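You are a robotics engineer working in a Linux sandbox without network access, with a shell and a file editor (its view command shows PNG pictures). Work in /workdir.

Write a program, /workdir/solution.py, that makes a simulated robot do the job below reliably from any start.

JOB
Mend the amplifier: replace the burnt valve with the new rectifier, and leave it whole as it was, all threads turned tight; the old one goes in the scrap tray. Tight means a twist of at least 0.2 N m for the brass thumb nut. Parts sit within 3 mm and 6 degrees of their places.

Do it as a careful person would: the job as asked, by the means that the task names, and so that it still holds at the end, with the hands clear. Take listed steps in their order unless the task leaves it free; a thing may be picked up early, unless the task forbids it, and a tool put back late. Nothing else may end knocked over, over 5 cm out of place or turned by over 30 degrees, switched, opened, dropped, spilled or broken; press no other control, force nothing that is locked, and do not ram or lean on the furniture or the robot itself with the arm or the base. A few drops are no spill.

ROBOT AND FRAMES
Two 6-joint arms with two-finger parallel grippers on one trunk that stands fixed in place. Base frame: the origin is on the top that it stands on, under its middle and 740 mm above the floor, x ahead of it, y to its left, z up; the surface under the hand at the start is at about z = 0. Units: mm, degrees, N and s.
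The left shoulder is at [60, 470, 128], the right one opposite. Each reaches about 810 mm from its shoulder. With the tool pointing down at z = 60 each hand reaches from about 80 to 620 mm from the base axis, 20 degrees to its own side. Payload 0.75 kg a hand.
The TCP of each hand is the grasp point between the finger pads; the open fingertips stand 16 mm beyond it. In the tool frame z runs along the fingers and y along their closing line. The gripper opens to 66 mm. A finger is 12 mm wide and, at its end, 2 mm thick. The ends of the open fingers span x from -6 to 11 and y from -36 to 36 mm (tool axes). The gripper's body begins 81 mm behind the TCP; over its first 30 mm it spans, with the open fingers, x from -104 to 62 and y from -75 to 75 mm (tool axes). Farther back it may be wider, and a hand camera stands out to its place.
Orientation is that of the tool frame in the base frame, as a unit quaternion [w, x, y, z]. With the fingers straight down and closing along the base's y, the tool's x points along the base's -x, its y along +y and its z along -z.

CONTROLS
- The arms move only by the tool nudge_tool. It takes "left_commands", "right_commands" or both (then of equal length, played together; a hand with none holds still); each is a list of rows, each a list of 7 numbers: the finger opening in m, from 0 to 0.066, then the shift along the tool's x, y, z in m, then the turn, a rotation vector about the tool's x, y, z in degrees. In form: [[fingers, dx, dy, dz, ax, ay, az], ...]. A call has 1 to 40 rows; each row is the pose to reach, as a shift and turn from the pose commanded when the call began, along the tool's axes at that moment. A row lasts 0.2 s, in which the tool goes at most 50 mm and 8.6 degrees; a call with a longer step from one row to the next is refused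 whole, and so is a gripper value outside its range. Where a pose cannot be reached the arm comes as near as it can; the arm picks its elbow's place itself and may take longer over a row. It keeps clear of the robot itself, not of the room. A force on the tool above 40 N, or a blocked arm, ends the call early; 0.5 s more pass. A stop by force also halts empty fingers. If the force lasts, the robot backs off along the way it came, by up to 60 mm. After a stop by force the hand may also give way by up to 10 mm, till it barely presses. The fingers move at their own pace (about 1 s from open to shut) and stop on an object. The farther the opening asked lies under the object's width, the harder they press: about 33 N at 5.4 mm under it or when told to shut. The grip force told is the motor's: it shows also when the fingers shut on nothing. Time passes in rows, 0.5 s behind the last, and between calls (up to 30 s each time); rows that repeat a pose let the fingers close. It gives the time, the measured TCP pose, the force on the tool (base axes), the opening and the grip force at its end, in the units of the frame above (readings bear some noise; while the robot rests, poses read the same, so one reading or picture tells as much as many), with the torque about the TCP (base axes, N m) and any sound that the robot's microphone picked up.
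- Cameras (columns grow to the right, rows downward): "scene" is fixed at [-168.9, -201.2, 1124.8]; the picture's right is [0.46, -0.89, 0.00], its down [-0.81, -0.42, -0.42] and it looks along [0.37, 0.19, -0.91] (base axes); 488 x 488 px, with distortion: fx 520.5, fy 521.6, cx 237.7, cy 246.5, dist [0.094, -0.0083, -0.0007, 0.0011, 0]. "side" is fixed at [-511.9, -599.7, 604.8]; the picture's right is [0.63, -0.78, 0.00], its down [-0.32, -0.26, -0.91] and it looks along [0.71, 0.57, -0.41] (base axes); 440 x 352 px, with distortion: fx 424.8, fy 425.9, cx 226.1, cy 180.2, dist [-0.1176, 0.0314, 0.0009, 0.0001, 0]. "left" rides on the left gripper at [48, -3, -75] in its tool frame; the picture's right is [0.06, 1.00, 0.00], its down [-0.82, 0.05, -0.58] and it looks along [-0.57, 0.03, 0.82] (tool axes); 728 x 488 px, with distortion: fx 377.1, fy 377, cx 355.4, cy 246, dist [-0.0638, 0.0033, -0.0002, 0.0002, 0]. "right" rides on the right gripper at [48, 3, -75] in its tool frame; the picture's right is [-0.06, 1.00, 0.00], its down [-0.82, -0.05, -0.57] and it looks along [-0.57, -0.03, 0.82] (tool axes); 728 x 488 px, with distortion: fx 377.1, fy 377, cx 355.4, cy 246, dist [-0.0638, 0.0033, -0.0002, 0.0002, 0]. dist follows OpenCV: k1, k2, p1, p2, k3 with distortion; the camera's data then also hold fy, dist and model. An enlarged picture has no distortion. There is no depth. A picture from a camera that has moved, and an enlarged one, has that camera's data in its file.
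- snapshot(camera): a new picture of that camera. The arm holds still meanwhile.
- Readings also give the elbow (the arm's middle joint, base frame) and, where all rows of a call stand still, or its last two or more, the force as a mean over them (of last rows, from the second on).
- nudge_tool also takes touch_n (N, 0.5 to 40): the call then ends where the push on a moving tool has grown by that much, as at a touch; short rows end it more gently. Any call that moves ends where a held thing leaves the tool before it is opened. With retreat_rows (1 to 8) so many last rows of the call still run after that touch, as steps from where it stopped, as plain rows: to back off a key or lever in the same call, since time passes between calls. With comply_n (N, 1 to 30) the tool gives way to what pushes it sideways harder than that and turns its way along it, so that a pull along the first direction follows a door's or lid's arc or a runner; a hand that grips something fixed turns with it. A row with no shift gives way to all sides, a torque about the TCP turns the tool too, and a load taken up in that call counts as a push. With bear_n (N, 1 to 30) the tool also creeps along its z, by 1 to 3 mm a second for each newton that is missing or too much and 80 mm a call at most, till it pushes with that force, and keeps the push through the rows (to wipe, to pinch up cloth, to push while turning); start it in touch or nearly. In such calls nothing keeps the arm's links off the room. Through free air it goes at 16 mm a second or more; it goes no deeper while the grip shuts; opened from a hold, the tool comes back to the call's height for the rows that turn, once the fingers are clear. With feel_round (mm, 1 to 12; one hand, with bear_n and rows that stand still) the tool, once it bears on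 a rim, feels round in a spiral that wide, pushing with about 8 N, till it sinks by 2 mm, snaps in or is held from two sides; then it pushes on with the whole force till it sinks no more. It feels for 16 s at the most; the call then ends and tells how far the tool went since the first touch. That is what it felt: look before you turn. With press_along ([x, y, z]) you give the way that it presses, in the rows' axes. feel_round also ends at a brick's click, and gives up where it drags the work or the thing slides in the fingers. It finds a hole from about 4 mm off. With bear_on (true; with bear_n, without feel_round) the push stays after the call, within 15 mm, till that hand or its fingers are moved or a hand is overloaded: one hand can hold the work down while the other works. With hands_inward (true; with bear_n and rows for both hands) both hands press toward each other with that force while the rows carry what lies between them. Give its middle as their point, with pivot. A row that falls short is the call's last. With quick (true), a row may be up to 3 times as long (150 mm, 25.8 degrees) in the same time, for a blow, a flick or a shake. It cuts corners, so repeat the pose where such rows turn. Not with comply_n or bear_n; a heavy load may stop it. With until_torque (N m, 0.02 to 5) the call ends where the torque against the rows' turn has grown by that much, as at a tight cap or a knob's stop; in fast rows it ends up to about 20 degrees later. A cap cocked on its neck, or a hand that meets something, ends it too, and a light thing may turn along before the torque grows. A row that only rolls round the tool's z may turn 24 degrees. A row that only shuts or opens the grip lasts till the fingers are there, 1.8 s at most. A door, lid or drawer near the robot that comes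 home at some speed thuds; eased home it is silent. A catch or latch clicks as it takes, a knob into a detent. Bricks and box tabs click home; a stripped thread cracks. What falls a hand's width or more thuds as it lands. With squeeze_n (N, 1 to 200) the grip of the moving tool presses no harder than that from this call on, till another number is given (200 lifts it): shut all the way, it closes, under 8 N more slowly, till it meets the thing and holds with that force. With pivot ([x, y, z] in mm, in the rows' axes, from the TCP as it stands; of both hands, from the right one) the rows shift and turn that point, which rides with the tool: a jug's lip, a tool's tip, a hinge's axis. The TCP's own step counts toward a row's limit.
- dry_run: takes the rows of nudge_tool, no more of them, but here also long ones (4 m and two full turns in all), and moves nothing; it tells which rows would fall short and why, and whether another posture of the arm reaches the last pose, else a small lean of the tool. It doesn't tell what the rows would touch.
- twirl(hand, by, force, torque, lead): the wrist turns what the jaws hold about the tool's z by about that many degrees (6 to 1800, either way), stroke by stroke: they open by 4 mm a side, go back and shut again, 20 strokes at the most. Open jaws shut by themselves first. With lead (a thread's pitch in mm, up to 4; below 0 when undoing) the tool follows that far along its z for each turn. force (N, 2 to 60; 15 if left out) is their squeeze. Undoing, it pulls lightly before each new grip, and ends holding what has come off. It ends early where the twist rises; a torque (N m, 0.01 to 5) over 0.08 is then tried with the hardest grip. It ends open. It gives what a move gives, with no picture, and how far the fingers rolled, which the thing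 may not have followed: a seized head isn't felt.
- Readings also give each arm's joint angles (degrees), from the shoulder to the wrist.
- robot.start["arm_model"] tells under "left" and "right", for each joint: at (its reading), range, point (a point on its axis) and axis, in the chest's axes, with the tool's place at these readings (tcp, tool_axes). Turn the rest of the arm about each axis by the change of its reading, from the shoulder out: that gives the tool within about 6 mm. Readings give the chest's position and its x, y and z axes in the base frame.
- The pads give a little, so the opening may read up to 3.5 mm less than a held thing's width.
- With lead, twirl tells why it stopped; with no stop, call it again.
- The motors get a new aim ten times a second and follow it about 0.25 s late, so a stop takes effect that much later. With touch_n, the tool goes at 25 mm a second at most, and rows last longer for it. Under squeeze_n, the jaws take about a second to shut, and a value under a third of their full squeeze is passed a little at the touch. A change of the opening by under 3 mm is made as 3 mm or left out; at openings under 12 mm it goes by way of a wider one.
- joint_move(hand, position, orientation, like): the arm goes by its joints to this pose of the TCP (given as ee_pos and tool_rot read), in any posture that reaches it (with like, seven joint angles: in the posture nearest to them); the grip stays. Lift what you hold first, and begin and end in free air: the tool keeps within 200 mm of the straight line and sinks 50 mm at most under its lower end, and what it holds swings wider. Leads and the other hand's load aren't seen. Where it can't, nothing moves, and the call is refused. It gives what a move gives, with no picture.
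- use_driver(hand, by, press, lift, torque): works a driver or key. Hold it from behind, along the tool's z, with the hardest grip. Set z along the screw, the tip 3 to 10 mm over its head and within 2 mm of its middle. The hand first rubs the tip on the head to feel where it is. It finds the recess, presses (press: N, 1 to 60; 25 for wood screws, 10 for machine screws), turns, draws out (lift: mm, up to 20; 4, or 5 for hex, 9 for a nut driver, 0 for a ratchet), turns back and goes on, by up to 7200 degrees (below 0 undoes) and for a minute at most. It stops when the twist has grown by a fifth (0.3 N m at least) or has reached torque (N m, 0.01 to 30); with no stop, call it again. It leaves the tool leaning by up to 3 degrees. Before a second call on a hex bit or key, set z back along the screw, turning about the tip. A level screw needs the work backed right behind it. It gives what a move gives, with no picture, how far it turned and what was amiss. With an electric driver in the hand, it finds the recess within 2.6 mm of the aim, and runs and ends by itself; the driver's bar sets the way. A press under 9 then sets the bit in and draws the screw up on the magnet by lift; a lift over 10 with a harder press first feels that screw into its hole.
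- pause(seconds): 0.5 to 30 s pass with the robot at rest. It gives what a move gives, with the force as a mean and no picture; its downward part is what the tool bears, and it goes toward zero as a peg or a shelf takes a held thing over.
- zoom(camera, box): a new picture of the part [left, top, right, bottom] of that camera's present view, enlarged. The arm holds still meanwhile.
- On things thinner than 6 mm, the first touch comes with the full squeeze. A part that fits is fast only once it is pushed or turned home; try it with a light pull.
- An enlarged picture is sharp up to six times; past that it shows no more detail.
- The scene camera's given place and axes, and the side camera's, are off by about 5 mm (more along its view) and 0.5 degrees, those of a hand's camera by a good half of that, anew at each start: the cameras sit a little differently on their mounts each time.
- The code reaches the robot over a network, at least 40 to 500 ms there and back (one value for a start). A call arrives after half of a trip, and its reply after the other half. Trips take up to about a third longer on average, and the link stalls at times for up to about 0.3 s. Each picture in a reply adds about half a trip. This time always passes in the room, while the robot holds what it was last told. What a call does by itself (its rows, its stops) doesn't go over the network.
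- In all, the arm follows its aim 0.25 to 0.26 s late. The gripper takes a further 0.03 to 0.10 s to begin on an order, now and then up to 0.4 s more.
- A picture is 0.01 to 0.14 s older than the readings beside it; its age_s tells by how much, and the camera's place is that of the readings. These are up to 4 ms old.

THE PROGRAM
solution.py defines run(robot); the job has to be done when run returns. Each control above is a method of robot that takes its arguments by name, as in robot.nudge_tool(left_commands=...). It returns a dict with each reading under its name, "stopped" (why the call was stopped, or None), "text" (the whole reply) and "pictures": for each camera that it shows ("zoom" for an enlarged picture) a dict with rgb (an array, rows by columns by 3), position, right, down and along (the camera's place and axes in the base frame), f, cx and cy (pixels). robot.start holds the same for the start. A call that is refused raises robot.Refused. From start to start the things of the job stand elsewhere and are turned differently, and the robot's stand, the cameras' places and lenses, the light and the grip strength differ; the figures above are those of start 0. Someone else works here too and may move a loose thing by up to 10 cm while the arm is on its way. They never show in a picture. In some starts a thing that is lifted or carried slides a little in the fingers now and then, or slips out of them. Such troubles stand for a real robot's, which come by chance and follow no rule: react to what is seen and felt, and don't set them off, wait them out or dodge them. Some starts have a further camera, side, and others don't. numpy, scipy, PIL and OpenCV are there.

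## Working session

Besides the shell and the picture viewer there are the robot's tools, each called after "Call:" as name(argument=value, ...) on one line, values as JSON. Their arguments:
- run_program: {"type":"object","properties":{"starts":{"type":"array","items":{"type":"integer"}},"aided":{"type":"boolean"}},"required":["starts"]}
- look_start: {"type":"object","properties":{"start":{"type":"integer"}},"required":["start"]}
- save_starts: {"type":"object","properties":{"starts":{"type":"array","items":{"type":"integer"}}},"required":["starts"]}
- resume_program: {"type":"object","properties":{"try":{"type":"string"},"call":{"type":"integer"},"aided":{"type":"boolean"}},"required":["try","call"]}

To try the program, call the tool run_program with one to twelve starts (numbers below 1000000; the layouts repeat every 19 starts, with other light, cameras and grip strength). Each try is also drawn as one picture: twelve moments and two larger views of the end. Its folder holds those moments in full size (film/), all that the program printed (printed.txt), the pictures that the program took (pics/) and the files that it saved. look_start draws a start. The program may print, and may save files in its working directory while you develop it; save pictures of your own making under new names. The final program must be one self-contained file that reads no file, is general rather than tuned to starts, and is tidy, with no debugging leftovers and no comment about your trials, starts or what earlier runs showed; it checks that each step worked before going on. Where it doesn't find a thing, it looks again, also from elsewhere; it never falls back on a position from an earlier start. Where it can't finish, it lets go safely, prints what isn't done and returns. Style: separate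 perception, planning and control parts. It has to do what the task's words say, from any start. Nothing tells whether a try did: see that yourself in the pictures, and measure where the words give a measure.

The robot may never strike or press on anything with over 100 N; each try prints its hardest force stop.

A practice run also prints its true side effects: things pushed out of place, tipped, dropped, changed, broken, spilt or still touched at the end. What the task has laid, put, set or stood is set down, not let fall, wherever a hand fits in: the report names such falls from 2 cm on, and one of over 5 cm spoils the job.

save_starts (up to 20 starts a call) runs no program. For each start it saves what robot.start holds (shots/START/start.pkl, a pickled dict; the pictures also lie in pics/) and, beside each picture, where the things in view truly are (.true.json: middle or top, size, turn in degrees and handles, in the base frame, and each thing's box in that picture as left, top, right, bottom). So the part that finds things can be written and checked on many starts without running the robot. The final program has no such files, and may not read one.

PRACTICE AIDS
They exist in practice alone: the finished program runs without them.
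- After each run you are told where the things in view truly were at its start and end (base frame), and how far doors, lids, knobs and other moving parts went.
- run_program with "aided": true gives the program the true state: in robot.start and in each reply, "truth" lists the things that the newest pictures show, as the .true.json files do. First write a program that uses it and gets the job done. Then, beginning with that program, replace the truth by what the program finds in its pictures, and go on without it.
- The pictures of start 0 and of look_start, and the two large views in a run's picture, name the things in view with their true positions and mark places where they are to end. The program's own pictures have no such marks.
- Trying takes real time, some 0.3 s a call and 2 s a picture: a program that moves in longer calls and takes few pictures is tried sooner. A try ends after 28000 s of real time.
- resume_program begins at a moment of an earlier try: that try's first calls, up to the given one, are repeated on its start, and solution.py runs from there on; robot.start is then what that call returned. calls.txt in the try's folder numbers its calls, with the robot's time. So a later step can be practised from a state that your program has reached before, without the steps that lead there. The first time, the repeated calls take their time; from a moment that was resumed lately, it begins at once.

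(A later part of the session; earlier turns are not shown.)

```bash
cd /workdir; tail -n 60 runs/047_start109/log.txt | cut -c1-220; ls runs/047_start109 | head -50
```

```text
  69   286   sight L True 0.92/347 moved [-0.3 -0.2  0.2  0.2  0.   0.1]
  69   286  =look_at -> pic16  
  69   286  =spot  left thumb nut pic16 -> True mid [-23.7 127.6  56. ] true [-22. 128.  58.] yaw 5.0 tilt 16 
  69   286    fits 0.20/20 0.30/30 0.27/28 0.24/24 0.76/50 0.55/50 0.12/12 0.29/29 0.27/27 0.21/21 0.25/25 0.30/31
  69   286 >take_nut  L left thumb nut
  69   286  >approach  L left thumb nut  55 20
  69   286   =nut_grip L  left thumb nut -> None  
  69   286   !! TROUBLE found no grip for the nut
  69   286 RECOVER 69: found no grip for the nut @take_nut_off>take_nut>approach>needed
  70   290 . l [-20.7 127.6 148.1] z [-0.3  0.3] f-85.1 F [-0.2  4.7 -1.9] Tz -0.08 w 66.1 gf 0.0 
  71   291 . l [-20.7 128.3 148.5] z [-0.3  0.8] f-85.1 F [ 0.5  5.8 -1.8] Tz -0.01 w 66.1 gf 0.1 
  72   292 . l [-20.7 128.1 148.7] z [-0.3  0.7] f-85.1 F [ 0.1  5.6 -1.8] Tz -0.05 w 66.1 gf 0.0 
  73   294 . l [-20.6 127.  182.3] z [-0.4  1.5] f-85.1 F [ 1.5 -0.3 -3. ] Tz -0.06 w 66.1 gf 0.0 
  73   294 . r [ 120.8 -452.7  351. ] z [0.1 1.2] f-0.2 F [ 0.2 -0.1  0.3] Tz -0.01 w 66.1 gf 0.0 
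  73   294 >rest  R
  73   294 >search  L left thumb nut
  73   294  >look_at  L [-23.7 127.6  60. ] 170
  73   294   >travel  L T([-20.7 130.1 148. ] b94.6 z[ 0. -0. -1.]) 66.00
  74   296    . l [-22.1 128.9 150.6] z [ 0.1 -0.4] f-85.5 F [ 1.2 -6.4  0.9] Tz 0.08 w 66.1 gf 0.1 
  75   296   pic 17 left 
  75   296   sight L True 0.91/349 moved [-0.  -0.1  0.3 -0.2  0.   0. ]
  75   296  =look_at -> pic17  
  75   296  =spot  left thumb nut pic17 -> True mid [-23.7 127.4  56. ] true [-22. 128.  58.] yaw 5.0 tilt 16 
  75   296    fits 0.18/18 0.27/28 0.25/25 0.22/22 0.75/50 0.54/50 0.20/20 0.31/31 0.22/22 0.24/24 0.29/30 0.25/26
  75   296 >take_nut  L left thumb nut
  75   296  >approach  L left thumb nut  55 20
  75   296   =nut_grip L  left thumb nut -> None  
  75   296   !! TROUBLE found no grip for the nut
  75   296 RECOVER 75: found no grip for the nut @take_nut_off>take_nut>approach>needed
  76   299 . l [-22.6 129.6 149.4] z [ 0.  -0.5] f-85.6 F [-0.7 -6.7 -0.1] Tz 0.07 w 66.1 gf 0.1 
  77   300 . l [-22.4 128.6 149.6] z [ 0.1 -0.9] f-85.6 F [ 0.9 -4.   0.9] Tz -0.01 w 66.1 gf 0.0 
  78   302 . l [-22.5 128.7 149.5] z [ 0.1 -0.8] f-85.6 F [ 0.2 -3.9  0.7] Tz -0.06 w 66.1 gf 0.0 
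  79   304 . l [-22.2 130.1 182.8] z [ 0.1 -0.8] f-85.6 F [-0.9 -0.8 -4.1] Tz 0.00 w 66.1 gf 0.2 
  79   304 . r [ 120.8 -452.7  351. ] z [0.1 1.2] f-0.2 F [ 0.2 -1.  -0.7] Tz -0.02 w 66.1 gf 0.0 
  79   304 >rest  R
  79   304 >search  L left thumb nut
  79   304  >look_at  L [-23.7 127.4  60. ] 170
  79   304   >travel  L T([-20.8 129.9 148. ] b94.6 z[ 0. -0. -1.]) 66.00
  80   305    . l [-22.1 128.1 152.2] z [ 0.1 -0.5] f-85.6 F [-1.2 -1.2  2.1] Tz -0.08 w 66.1 gf 0.1 
  81   305   pic 18 left 
  81   305   sight L True 0.93/359 moved [ 0.1  0.1  0.  -0.  -0.   0.1]
  81   305  =look_at -> pic18  
  81   305  =spot  left thumb nut pic18 -> True mid [-23.7 127.3  56. ] true [-22. 128.  58.] yaw 5.0 tilt 16 
  81   305    fits 0.21/21 0.23/23 0.29/30 0.23/23 0.23/22 0.24/30 0.21/21 0.24/24 0.29/36 0.18/11 0.18/18 0.18/11
  81   305 >take_nut  L left thumb nut
  81   305  >approach  L left thumb nut  55 20
  81   305   =nut_grip L  left thumb nut -> None  
  81   305   !! TROUBLE found no grip for the nut
  81   305 RECOVER 81: found no grip for the nut @take_nut_off>take_nut>approach>needed
  82   309 . l [-21.8 128.4 150.3] z [ 0.  -0.4] f-85.5 F [ 0.8 -0.1  2.2] Tz -0.04 w 66.1 gf 0.0 
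  83   310 . l [-22.3 128.9 150. ] z [-0.2 -0.2] f-85.3 F [-0.1  2.5  0.1] Tz -0.04 w 66.1 gf 0.0 
  84   312 . l [-22.2 128.8 150. ] z [-0.2 -0.3] f-85.3 F [-0.6  1.4 -0.4] Tz -0.05 w 66.1 gf 0.0 
  85   313 . l [-21.8 129.5 181.7] z [-0.2  0.1] f-85.3 F [-1.9 -0.6 -4.1] Tz 0.09 w 66.1 gf 0.1 
  85   313 . r [ 120.8 -452.7  351. ] z [0.1 1.2] f-0.2 F [-0.1  0.3  0.2] Tz 0.00 w 66.1 gf 0.0 
  85   313 >leave 
  85   313  >rest  L
  85   313   >travel  L T([121.6 426.7 350. ] b180.0 z[ 0. -0. -1.])
  86   317    . l [122.3 431.  347.6] z [-0.5 -1.2] f0.2 F [-0.3  0.4 -3.1] Tz -0.05 w 66.1 gf 0.1 
  86   317  >rest  R
  86   317 =leave -> True  
calls.txt
film
film.png
log.txt
pics
printed.txt
solution.py
st_0000_step0.pkl
st_0002_step1.pkl
st_0021_step2.pkl
st_0053_lift_nut.pkl
st_0056_set_down.pkl
st_0061_recovered.pkl
st_0061_search.pkl
st_0063_take_nut.pkl
st_0067_recovered.pkl
st_0067_search.pkl
st_0069_take_nut.pkl
st_0073_recovered.pkl
st_0073_search.pkl
st_0075_take_nut.pkl
st_0079_recovered.pkl
st_0079_search.pkl
st_0081_take_nut.pkl
st_0085_recovered.pkl
st_0086_end.pkl
views.pkl
```

```bash
cd /workdir; cat src/36_grips.py
```

```text
# ======================================================================================
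# Planning: grips and places
# ======================================================================================

NUT_GRIP, VALVE_GRIP, CAGE_GRIP = 20.0, 72.0, 131.0  # heights of the grasp point in each part's frame
NUT_LEANS = (0, 15, -15, 30, -30, 40, -40, 48)
CAGE_LIFT = 110.0  # so far up, the cage is clear of the valves
CAGE_BACK = 58.0  # so far back from their grip, the fingers are clear of the cage


def backed(T, by):
    """The hand pose drawn back along the fingers."""
    return T @ pose((0, 0, -by))


def ease(arm, poses, room, points, skip=(), floor=True, enough=15.0):
    """How well the arm can take all these poses: above zero where it can."""
    postures = [arm.joints_for(T) for T in poses]
    joint_room = min(map(arm.chain.room, postures))
    if joint_room < 2:
        return -1.0
    gap = min(clearance(arm, q, room, points, skip, floor) for q in postures)
    return -1.0 if gap < 0.5 else float(np.sqrt(min(joint_room / 12, 1) * min(gap / enough, 1)))


def best_of(options, rate):
    """The option whose rating, less its cost, is highest, or None; options are (cost, option) pairs."""
    best, merit = None, -np.inf
    for cost, option in sorted(options, key=lambda pair: pair[0]):
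        if 1 - cost <= merit:
            break
        rating = rate(option)
        if rating > 0 and rating - cost > merit:
            best, merit = option, rating - cost
    return best


def place_robot(room, arms):
    """Put the robot's own fixed parts into the room, with the berth that the arms give them."""
    for arm in arms:
        foot = arm.base(arm.errors) @ pose(carry(arm.chain.chest, arm.chain.points[0]) * [1, 1, 0])
        room.put(arm.side + " drum", foot, [((0, 0, 0), (0, 0, 170))], 118)
        room.put(arm.side + " box", foot, [((-205, -60, 0), (0, 60, 60))])
    middle = blend(*[arm.base(arm.errors) for arm in arms], 0.5)
    room.put("mast foot", middle, [((0, 0, 0), (0, 0, 100))], 50)
    room.put("mast", middle @ pose((0, 0, 90), turn([0, -16, 0])), [((0, 0, 0), (0, 0, 700))], 25)


def look_pose(arm, room, point, distance, facing=None, enough=40.0):
    """A hand pose whose camera has the point at that distance: above the fingers, or beside their load."""
    point, points, options = np.asarray(point, float), arm.outline(OPEN), []
    facing = bearing(point - arm.shoulder) if facing is None else facing
    sights = [(-0.3, 0, 1)] if arm.load is None else [(-0.4, 0.5, 1), (-0.4, -0.5, 1)]
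    swings, leans = (0, 30, -30, 60, -60, 90, -90, 135, -135), (0, 12, -12, 25, 40)
    for sight, swing, lean in itertools.product(sights, swings, leans):
        T = hand_pose((0, 0, 0), facing + swing, lean)
        T = shifted(T, point - carry(T, arm.mount[:3, 3] + distance * unit(sight)))
        options.append((abs(swing) / 300 + abs(lean) / 100, T))
    return best_of(options, lambda T: ease(arm, [T], room, points, enough=enough))


def mat_spots(room, mat, middle, reach, free):
    """Places within `reach` of a point where the mat is bare for `free` all round."""
    spots = grid_points(middle, reach, 25.0)
    spots = spots[room.distances(spots + 5 * EZ) >= free]
    return spots[mat.bare(spots[:, None] + disc_points(0.8 * free)).all(1)]


def stud_grip(end, z, swing):
    """The hand at a nut on its stud; the cage leaves it room to swing by 20 degrees either way."""
    return hand_pose((0, end * STUD_Y, z + NUT_GRIP), swing - 90 * end)


def nut_grip(arm, room, nut):
    """A hand pose that takes a loose nut by its rim.

    An upright nut is taken straight from above, a fallen one so that the hand can turn it far toward upright.
    """
    axis, disc, points = nut.pose[:3, 2], carry(nut.pose, (NUT_HUB + NUT_HEIGHT) / 2 * EZ), hand_points(40)
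    facings = np.arange(-180, 180, 15) if abs(axis[2]) > 0.7 else bearing(axis) + np.array([0, 180])
    floor, options = carry(nut.pose, nut.points)[:, 2].min(), []
    for facing, lean in itertools.product(facings, (0,) if nut.upright else NUT_LEANS):
        T = hand_pose((0, 0, 0), facing, lean)
        T = shifted(T, disc - carry(T, (0.5, 0, 10) if nut.upright else (4, 0, 11.5)))
        T = shifted(T, max(floor + 1.5 - carry(T, points)[:, 2].min(), 0) * EZ)
        tilt = min(angle_between(carry(hand_pose((0, 0, 0), 0, end), axis @ T[:3, :3]), EZ) for end in NUT_LEANS)
        options.append((abs(wrap(facing + 90 * arm.end)) / 400 + max(tilt - 30, 0) / 25, T))
    return best_of(options, lambda T: ease(arm, [T, backed(T, 55)], room, points, [nut.name], False, 8))


def nut_place(arm, room, mat, shunned):
    """A pose for the held nut on the mat, as near upright as can be: near its stud, but away from shunned points."""
    stud, points, hands = on_stud(arm.end, 0)[:3, 3], arm.outline(44), []
    for lean in NUT_LEANS:
        for swing in (0, 45, -45, 90, -90, 180) if lean else (0,):
            hand = hand_pose((0, 0, 0), swing - 90 * arm.end, lean)
            T = shifted(hand, -carry(hand, points)[:, 2].min() * EZ) @ arm.held
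            hands.append((abs(swing) / 600 + abs(lean) / 200 + max(angle_between(T[:3, 2], EZ) - 10, 0) / 25, T))
    options = []
    for spot in mat_spots(room, mat, stud, 300, 45):
        crowding = sum(max(0, 150 - np.linalg.norm((spot - point)[:2])) for point in shunned)
        options += [(cost + np.linalg.norm(spot - stud) / 1000 + crowding / 200, shifted(T, spot)) for cost, T in hands]
    return best_of(options, lambda T: ease(arm, [backed(T @ inverse(arm.held), by) for by in (0, 55)], room, points,
                                           floor=False, enough=25 if arm.held[2, 2] < -0.9 else 8))


def cage_grip(arm, room, cage):
    """A hand pose, in the cage's frame, that suits both where the cage is and its place on the amplifier.

    If it can, it leaves the arm reach to spare for a cage that sinks in the fingers.
    """
    points = hand_points(OPEN)
    options = [(abs(lean) / 50 + (facing < 0) / 10, hand_pose(CAGE_GRIP * EZ, facing, lean))
               for facing in (90, -90) for lean in range(-20, 21, 5)]

    def rate(T):
        poses = [cage.pose @ T, backed(cage.pose @ T, CAGE_BACK), T, shifted(T, CAGE_LIFT * EZ)]
        spare = arm.chain.room(arm.joints_for(shifted(T, (CAGE_LIFT + 25) * EZ))) > 2
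        return ease(arm, poses, room, points, [cage.name, "valves"]) * (1 if spare else 0.3)

    return best_of(options, rate)


def cage_place(arm, room, mat):
    """A pose for the held cage on the mat, well clear of everything."""
    footprint = box_points(((-45, -140, 0), (45, 140, 0)), 30)
    points, options = arm.outline(OPEN), []
    spots = grid_points(arm.shoulder, 450, 35.0)
    for yaw in (0, 30, -30, 60, -60, -90):
        prints = spots[:, None] + carry(spin(yaw), footprint)
        bare = mat.bare(prints).mean(1) > 0.97
        for spot, print_ in zip(spots[bare], prints[bare]):
            gap = room.distances(print_ + 5 * EZ).min()
            if gap > 5:
                cost = np.linalg.norm(spot) / 2000 + abs(yaw) / 600 + max(0, 50 - gap) / 100
                options.append((cost, pose(spot - DECK_Z * EZ) @ spin(yaw)))

    def rate(T):
        down, over, high = (shifted(T @ inverse(arm.held), z * EZ) for z in (0, 28, 90))
        rating = ease(arm, [down, high], room, points, floor=False, enough=30)
        return rating if rating > 0 and Ways(arm, over, room, points).plain() else -1.0

    return best_of(options, rate)


def watching_posts(arm, room):
    """Two poses from which the left camera sees the left flange of a cage that comes down, or None."""
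    room = copy.deepcopy(room)
    room.put("cage and hand", np.eye(4), [((-85, -135, 0), (85, 135, 450))])
    posts = [look_pose(arm, room, (0, STUD_Y, 90), 300, facing, 60) for facing in (-45, -100)]
    return None if any(post is None for post in posts) else posts


def socket_grip(arm, room, seat, valve):
    """A hand pose, in an upright valve's frame, that suits both where it stands and its socket."""
    points = hand_points(40)
    options = [(abs(facing) / 400 + lean / 30, hand_pose(VALVE_GRIP * EZ, facing, lean))
               for facing in range(-180, 180, 15) for lean in (0, 6, 12, 18, 24)]

    def rate(T):
        poses = [shifted(place @ T, z * EZ) for place in (seat, valve.pose) for z in (0, 50)]
        return ease(arm, poses, room, points, [valve.name], enough=4)

    return best_of(options, rate)


def socket_porch(arm, room, seated):
    """The pose from which the hand carries a valve straight in between its neighbours, and back out."""
    options = [(rank / 20, shifted(seated, by)) for rank, by in enumerate(
        [(-55, 0, 30), (-50, 0, 60), (0, 0, 110), (-40, 0, 100), (-45, 0, 30)])]
    over, points = shifted(seated, 30 * EZ), arm.outline()
    return best_of(options, lambda T: min(ease(arm, [T], room, points),
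                                          ease(arm, [blend(T, over, 0.5)], room, points, enough=2)))


def lying_grip(arm, room, part, for_standing):
    """A hand pose and an opening that take a lying valve by its glass.

    To stand the valve up afterwards, the fingers have to lean toward its pins.
    """
    valve, axis, floor, options = part.pose, part.pose[:3, 2], ground(part.middle), []
    up, points = unit(EZ - axis * axis[2]), {opening: hand_points(opening) for opening in (42, 35)}
    leans = (35, 25, 45, 15) if for_standing else (0, 15, -15, -30, 30)
    for (rank, lean), side, along, roll, opening in itertools.product(
            enumerate(leans), (1, -1), (66, 74, 56, 46), (0, 7, -7), points):
        top = turn(axis * roll) @ up
        z, y = -turn(np.cross(top, axis) * lean) @ top, side * np.cross(top, axis)
        T = pose(carry(valve, along * EZ), np.c_[np.cross(y, z), y, z])
        tips = carry(T, [(x, k * opening / 2, 16) for x in (-6, 11) for k in (-1, 1)])
        T = backed(T, (floor + 1.5 - tips[:, 2].min()) / -z[2])
        if not for_standing or carry(inverse(valve) @ T, HAND_BODY)[:, 2].min() > 12:
            cost = 0.06 * rank + 0.01 * abs(along - 68) + 0.03 * abs(roll) + 0.03 * (42 - opening)
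            options.append((cost, (T, opening)))
    return best_of(options, lambda option: ease(
        arm, [option[0], backed(option[0], 50), shifted(option[0], 40 * EZ)], room, points[option[1]],
        [part.name], False, 10))


def standing_place(arm, room, mat):
    """A pose for the held valve on its pins, where it can be looked at and taken from every side."""
    if carry(inverse(arm.held), HAND_BODY)[:, 2].min() < 8:
        return None
    fingers, points, options = bearing(inverse(arm.held)[:3, 2]), hand_points(60), []
    for spot in mat_spots(room, mat, arm.shoulder, 460, 50):
        out = spot - arm.shoulder
        for swing in (45, -45, 65, -65):
            cost = 0.002 * abs(np.linalg.norm(out[:2]) - 350) + 0.004 * abs(swing) + 0.001 * np.linalg.norm(spot)
            options.append((cost, pose(spot) @ spin(bearing(out) + swing - fingers)))

    def rate(T):
        hand, facing = T @ inverse(arm.held), bearing(T[:3, 3] - arm.shoulder)
        rating = ease(arm, [hand, shifted(hand, 30 * EZ), backed(hand, 70)], room, points, floor=False, enough=12)
        tops = [hand_pose(T[:3, 3] + z * EZ, facing + swing) for z, swing in ((72, 0), (140, 0), (72, 120), (72, -120))]
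        return rating if rating < 0 else min(rating, ease(arm, tops, room, points))

    return best_of(options, rate)


def laying_way(arm, room, places, floor):
    """Hand poses that lay the held valve down, its pose then, and which of the places that is.

    A place is a middle and a bearing.  The valve touches with its pins and, held lightly,
    tips over between the fingers.
    """
    grasp, tips, points, options = inverse(arm.held)[:3, 3], np.vstack(finger_hulls(30)), hand_points(44), []
    for (rank, (middle, direction)), lean in itertools.product(enumerate(places), range(-35, 46, 5)):
        hand = hand_pose((0, 0, 0), 0, lean)
        hand = spin(direction - bearing((hand @ arm.held)[:3, 2])) @ hand
        axes = (hand @ arm.held)[:3, :3]
        rise = np.degrees(np.arcsin(axes[2, 2]))
        if not -4 < rise < 62:
            continue
        way, lowest = [], floor + 2.5 - carry(hand, tips)[:, 2].min()
        for angle in np.linspace(rise, 0, int(abs(rise) / 6) + 2):
            cos, sin = heading(angle)[:2]
            pins = middle * [1, 1, 0] - VALVE_LENGTH / 2 * heading(direction)
            pins[2] = floor + max(7 * cos, BASE_RADIUS * cos - PIN_LENGTH * sin)
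            valve = pose(pins, turn(np.cross(EZ, heading(direction)) * (rise - angle)) @ axes)
            place = carry(valve, grasp)
            way.append(shifted(hand, np.r_[place[:2], max(place[2], lowest)]))
        options.append((rank / 100 + abs(rise) / 100 + abs(lean) / 200, (way, valve, places[rank])))
    return best_of(options, lambda option: ease(
        arm, [shifted(option[0][0], 40 * EZ), option[0][0], option[0][-1]], room, points, floor=False, enough=8))
```

```bash
cd /workdir; grep -n "" runs/047_start110/log.txt | grep -E "^[0-9]+: *(42[0-9]|43[0-9]|44[0-9]) " | cut -d: -f2- | grep -v " \. [lr] " | cut -c1-200 | head -90; cat w/lib.py
```

```text
 421  1034   =settle -> 0.24  
 422  1034   pic 75 right 
 422  1034   =stays right thumb nut pic75 -> True  
 423  1036  =approach -> T([ -75.2 -186.    18.1] b-90.0 z[-0.  0. -1.])  
 423  1036  >settle R T([ -75.2 -186.    18.1] b-90.0 z[-0.  0. -1.]) within=1.00 twist=3.00
 424  1037  =settle -> 0.80  
 424  1037  >grasp  R right thumb nut
 426  1041 >start_nut  R right thumb nut
 426  1041  >travel  R T([  -0.  -112.1  105.2] b-75.0 z[ 0.4  0.  -1. ])
 427  1043   !! TROUBLE the right thumb nut has slipped out of the fingers
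 427  1043 RECOVER 427: the right thumb nut has slipped out of the fingers @put_nut_on>start_nut>travel>follow>send>command
 431  1051 >rest  L
 431  1051 >search  R right thumb nut
 431  1051  >look_at  R [  -2.3 -114.1   60. ] 170
 431  1051   >travel  R T([  -2.2 -132.1  142.3] b-109.3 z[ 3.9 11.2 -1. ]) 66.00
 433  1053   pic 76 right 
 433  1053   sight R True 0.82/344 moved [ 0.2 -0.1  0.4  0.1 -0.   0. ]
 433  1053  =look_at -> pic76  
 433  1053  =spot  right thumb nut pic76 -> False mid [  -2.3 -114.1  125. ] true [ -62. -256.    7.] yaw -9.0 tilt 180 
 433  1053    fits 0.40/25 0.33/33 0.37/23 0.39/40 0.61/61 0.56/70 0.35/36 0.35/36 0.35/28 0.45/46 0.40/28 0.43/27
 433  1053  >look_at  R [  -2.3 -114.1   60. ] 330 70.73
 433  1053   >travel  R T([ -11.6 -159.   297.2] b-109.3 z[ 0.  0. -1.]) 66.00
 435  1058   pic 77 right 
 435  1058   sight R True 0.91/477 moved [-0.1 -0.1 -0.1 -0.1  0.  -0. ]
 435  1058  =look_at -> pic77  
 435  1058  =spot  right thumb nut pic77 -> False mid [  -2.3 -114.1  125. ] true [ -62. -256.    7.] yaw -9.0 tilt 180 
 435  1058    fits 0.28/29 0.25/20 0.26/16 0.31/22 0.51/46 0.45/55 0.58/73 0.45/46 0.49/50 0.56/34 0.41/33 0.51/36
 435  1058  >look_at  R [  -2.3 -174.1   10. ] 330 67.79
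 435  1058   >travel  R T([ -13.9 -218.5  247.2] b-112.2 z[ 0.  0. -1.]) 66.00
 437  1061   pic 78 right 
 437  1061   sight R True 0.88/450 moved [ 0.1  0.3  0.1  0.1 -0.   0. ]
 437  1061  =look_at -> pic78  
 437  1061  =spot  right thumb nut pic78 -> False mid [  -2.3 -114.1  125. ] true [ -62. -256.    7.] yaw -9.0 tilt 180 
 437  1061    fits 0.26/21 0.22/26 0.25/21 0.17/19 0.39/37 0.59/72 0.35/36 0.54/43 0.34/35 0.38/39 0.41/29 0.44/27
 437  1061  >look_at  R [ -2.3 -54.1  60. ] 330 73.02
 437  1061   >travel  R T([ -9.8 -99.4 297.2] b-107.0 z[ 0.  0. -1.]) 66.00
 439  1066   pic 79 right 
 439  1066   sight R True 0.88/452 moved [-0.  -0.  -0.1 -0.1 -0.1 -0. ]
 439  1066  =look_at -> pic79  
 439  1066  =spot  right thumb nut pic79 -> False mid [  -2.3 -114.1  125. ] true [ -62. -256.    7.] yaw -9.0 tilt 180 
 439  1066    fits 0.33/20 0.31/21 0.31/21 0.25/15 0.45/39 0.40/49 0.44/44 0.44/44 0.51/36 0.42/33 0.42/25 0.47/34
 439  1066  >look_at  R [-122.3 -114.1   10. ] 330 86.47
 439  1066   >travel  R T([-119.  -159.9  247.2] b-93.5 z[ 0.  0. -1.]) 66.00
 441  1069   pic 80 right 
 441  1069   sight R True 0.93/384 moved [-0.   0.2  0.2  0.2  0.  -0. ]
 441  1069  =look_at -> pic80  
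 441  1069  =spot  right thumb nut pic80 -> True mid [ 36.3 247.5  12.8] true [ -62. -256.    7.] yaw -9.0 tilt 180 
 441  1069    fits 0.51/44 0.59/51 0.62/74 0.44/55 0.49/46 0.52/64 0.51/53 0.54/69 0.67/48 0.58/46 0.66/46 0.62/39
 441  1069 >take_nut  R right thumb nut
 441  1069  >approach  R right thumb nut  55 20
 441  1069   =nut_grip R  right thumb nut -> None  
 441  1069   !! TROUBLE found no grip for the nut
 441  1069 RECOVER 441: found no grip for the nut @put_nut_on>take_nut>approach>needed
 445  1078 >rest  L
 445  1078 >search  R right thumb nut
 445  1078  >look_at  R [ 36.3 247.5  10. ] 170
 445  1078   !! TROUBLE found no place to look from
 445  1078  >look_at  R [ 36.3 247.5  10. ] 330 126.67
 445  1078   !! TROUBLE found no place to look from
 445  1078  >look_at  R [-23.7 247.5  10. ] 330 130.92
 445  1078   >travel  R T([-79.2  68.5 162.5] b-109.1 z[12.  34.8 -0.8]) 66.00
 447  1081   pic 81 right 
 447  1081   sight R True 0.93/92 moved [-0.4 -1.4 -0.4 -0.1  0.   0. ]
 447  1081  =look_at -> pic81  
 447  1081  =spot  right thumb nut pic81 -> False mid [ 36.3 247.5  12.8] true [ -62. -256.    7.] yaw -9.0 tilt 180 
 447  1081    fits 0.29/23 0.39/45 0.29/32 0.43/35 0.31/32 0.39/40 0.23/21 0.39/30 0.38/20 0.35/29 0.36/21 0.44/38
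 447  1081  >look_at  R [ 96.3 247.5  10. ] 330 122.59
 447  1081   >travel  R T([110.8  60.6 162.5] b-87.4 z[-1.7 36.8 -0.8]) 66.00
 449  1087   pic 82 right 
 449  1087   sight R True 0.91/86 moved [ 0.2 -0.3  0.3  0.2 -0.1 -0.1]
 449  1087  =look_at -> pic82  
 449  1087  =spot  right thumb nut pic82 -> False mid [ 36.3 247.5  12.8] true [ -62. -256.    7.] yaw -9.0 tilt 180 
 449  1087    fits 0.21/19 0.11/9 0.16/10 0.18/11 0.44/44 0.28/35 0.39/40 0.56/34 0.61/43 0.46/36 0.63/44 0.56/34
 449  1087  >look_at  R [ 96.3 187.5  10. ] 330 121.23
 449  1087   >travel  R T([106.4   0.3 162.5] b-88.8 z[-0.8 36.8 -0.8]) 66.00
import glob,sys,pickle,json,os,time
src=''.join(open(f).read() for f in sorted(glob.glob('/workdir/src/*.py')))+open('/workdir/w/dev.py').read()
exec(compile(src,'src','exec'),globals())
def load_state(f):
    n,t,k,o=pickle.load(open(f,'rb')); return _dec(o,None,{})
def load_pic(f):
    f=f[:-4] if f.endswith('.png') else f
    d=json.load(open(f+'.json')); d['rgb']=cv2.imread(f+'.png')[:,:,::-1]; return d
def draw(view,model,T,im=None,col=(255,0,255),k=1):
    im=np.ascontiguousarray(view.image.astype(np.uint8)[:,:,::-1]) if im is None else im
    rows,px,n=seen_edges(view,model,T)
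    for p in px: cv2.circle(im,(int(p[0]*16),int(p[1]*16)),int(14*k),col,-1,cv2.LINE_AA,4)
    return im
sys.path.insert(0,'/workdir/w'); from mont import mont
exec(open('/workdir/w/steps.py').read())
class Fake: pass
def layout(s):
    T={}
    for f in glob.glob(f'/workdir/shots/{s}/pics/*.true.json'):
        for t in json.load(open(f))['things']: T[t['name']]=t
    st=pickle.load(open(f'/workdir/shots/{s}/start.pkl','rb')); A=np.r_[T['valve cage']['centre'][:2],0]
    arms=[Arm(None,k,st) for k in('left','right')]
    for a in arms: a.bench=pose(A)
    r=Fake(); r.truth=T; return st,T,A,arms,mkroom(r,A)
def logged(run):
    L=pickle.load(open(f'/workdir/runs/{run}/log.pkl','rb')); fs=sorted([f for f in glob.glob(f'/workdir/runs/{run}/pics/*.png') if not f.split('/')[-1].startswith('000_')],key=lambda f:int(f.split('/')[-1].split('_')[0]))
    pos=[np.array(json.load(open(f[:-4]+'.json'))['f']) for f in fs]
    off=max(range(-1,4),key=lambda o:sum(0<=l[1]+o<len(fs) and (('zoom' in fs[l[1]+o])==('zoom' in l[0])) for l in L)+.1*o)
    out=[]
    for l in L:
        f=fs[l[1]+off]
        v=View(load_pic(f)).at(inverse(l[3])@l[2]); raw=v.at(l[2])
        for h in finger_hulls(max(l[4],0)): v=v.without(h,5*v.focal[0]/377)
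        v=v.at(l[2]); v.raw=raw; v.hand=l[3]; v.tag=l[0]; v.more=l[5:]; v.file=f; out.append(v)
    return out
def views(run):
    """logged views of a run by number, with their estimated poses and masks"""
    L=pickle.load(open(f'/workdir/runs/{run}/views.pkl','rb')); fs={}
    for f in glob.glob(f'/workdir/runs/{run}/pics/*.png'):
        if not f.split('/')[-1].startswith('000_'): fs[f]=json.load(open(f[:-4]+'.json'))
    class V(dict):
        def __missing__(s,no):
            l=next(l for l in L if l['no']==no); ks=sorted(fs,key=lambda f:int(f.split('/')[-1].split('_')[0]))
            c=[f for f in ks if np.allclose(fs[f]['position'],l['pos'],atol=.06) and abs(fs[f]['f']-l['f'])<1]
            f=min(c,key=lambda f:abs(int(f.split('/')[-1].split('_')[0])-no))
            v=View(load_pic(f)).at(inverse(l['hand'])@l['pose']); shape={'valve cage':Cage(),'rectifier':Valve(''),'burnt valve':Valve('')}.get(l['load'],Nut(''))
            for h in finger_hulls(max(l['width'],0))+([carry(l['held'],shape.points)] if l['load'] else []): v=v.without(h,5*v.focal[0]/377)
            v=v.at(l['pose']); v.l=l; v.file=f; v.no=no; s[no]=v; return v
    out=V(); out.L=L; return out
def sheet(vs,out='/tmp/m.png',cols=2,scale=1):
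    ims=[v if isinstance(v,np.ndarray) else np.ascontiguousarray(v.image.astype(np.uint8)[:,:,::-1]) for v in vs]
    ims=[cv2.resize(i,(int(728*scale),int(488*scale)),interpolation=cv2.INTER_AREA) for i in ims]
    for i,v in zip(ims,vs):
        if hasattr(v,'no'): cv2.putText(i,str(v.no),(4,18),0,.6,(0,255,255),2)
    ims+=[ims[0]*0]*(-len(ims)%cols); cv2.imwrite(out,np.vstack([np.hstack(ims[i:i+cols]) for i in range(0,len(ims),cols)]))
```

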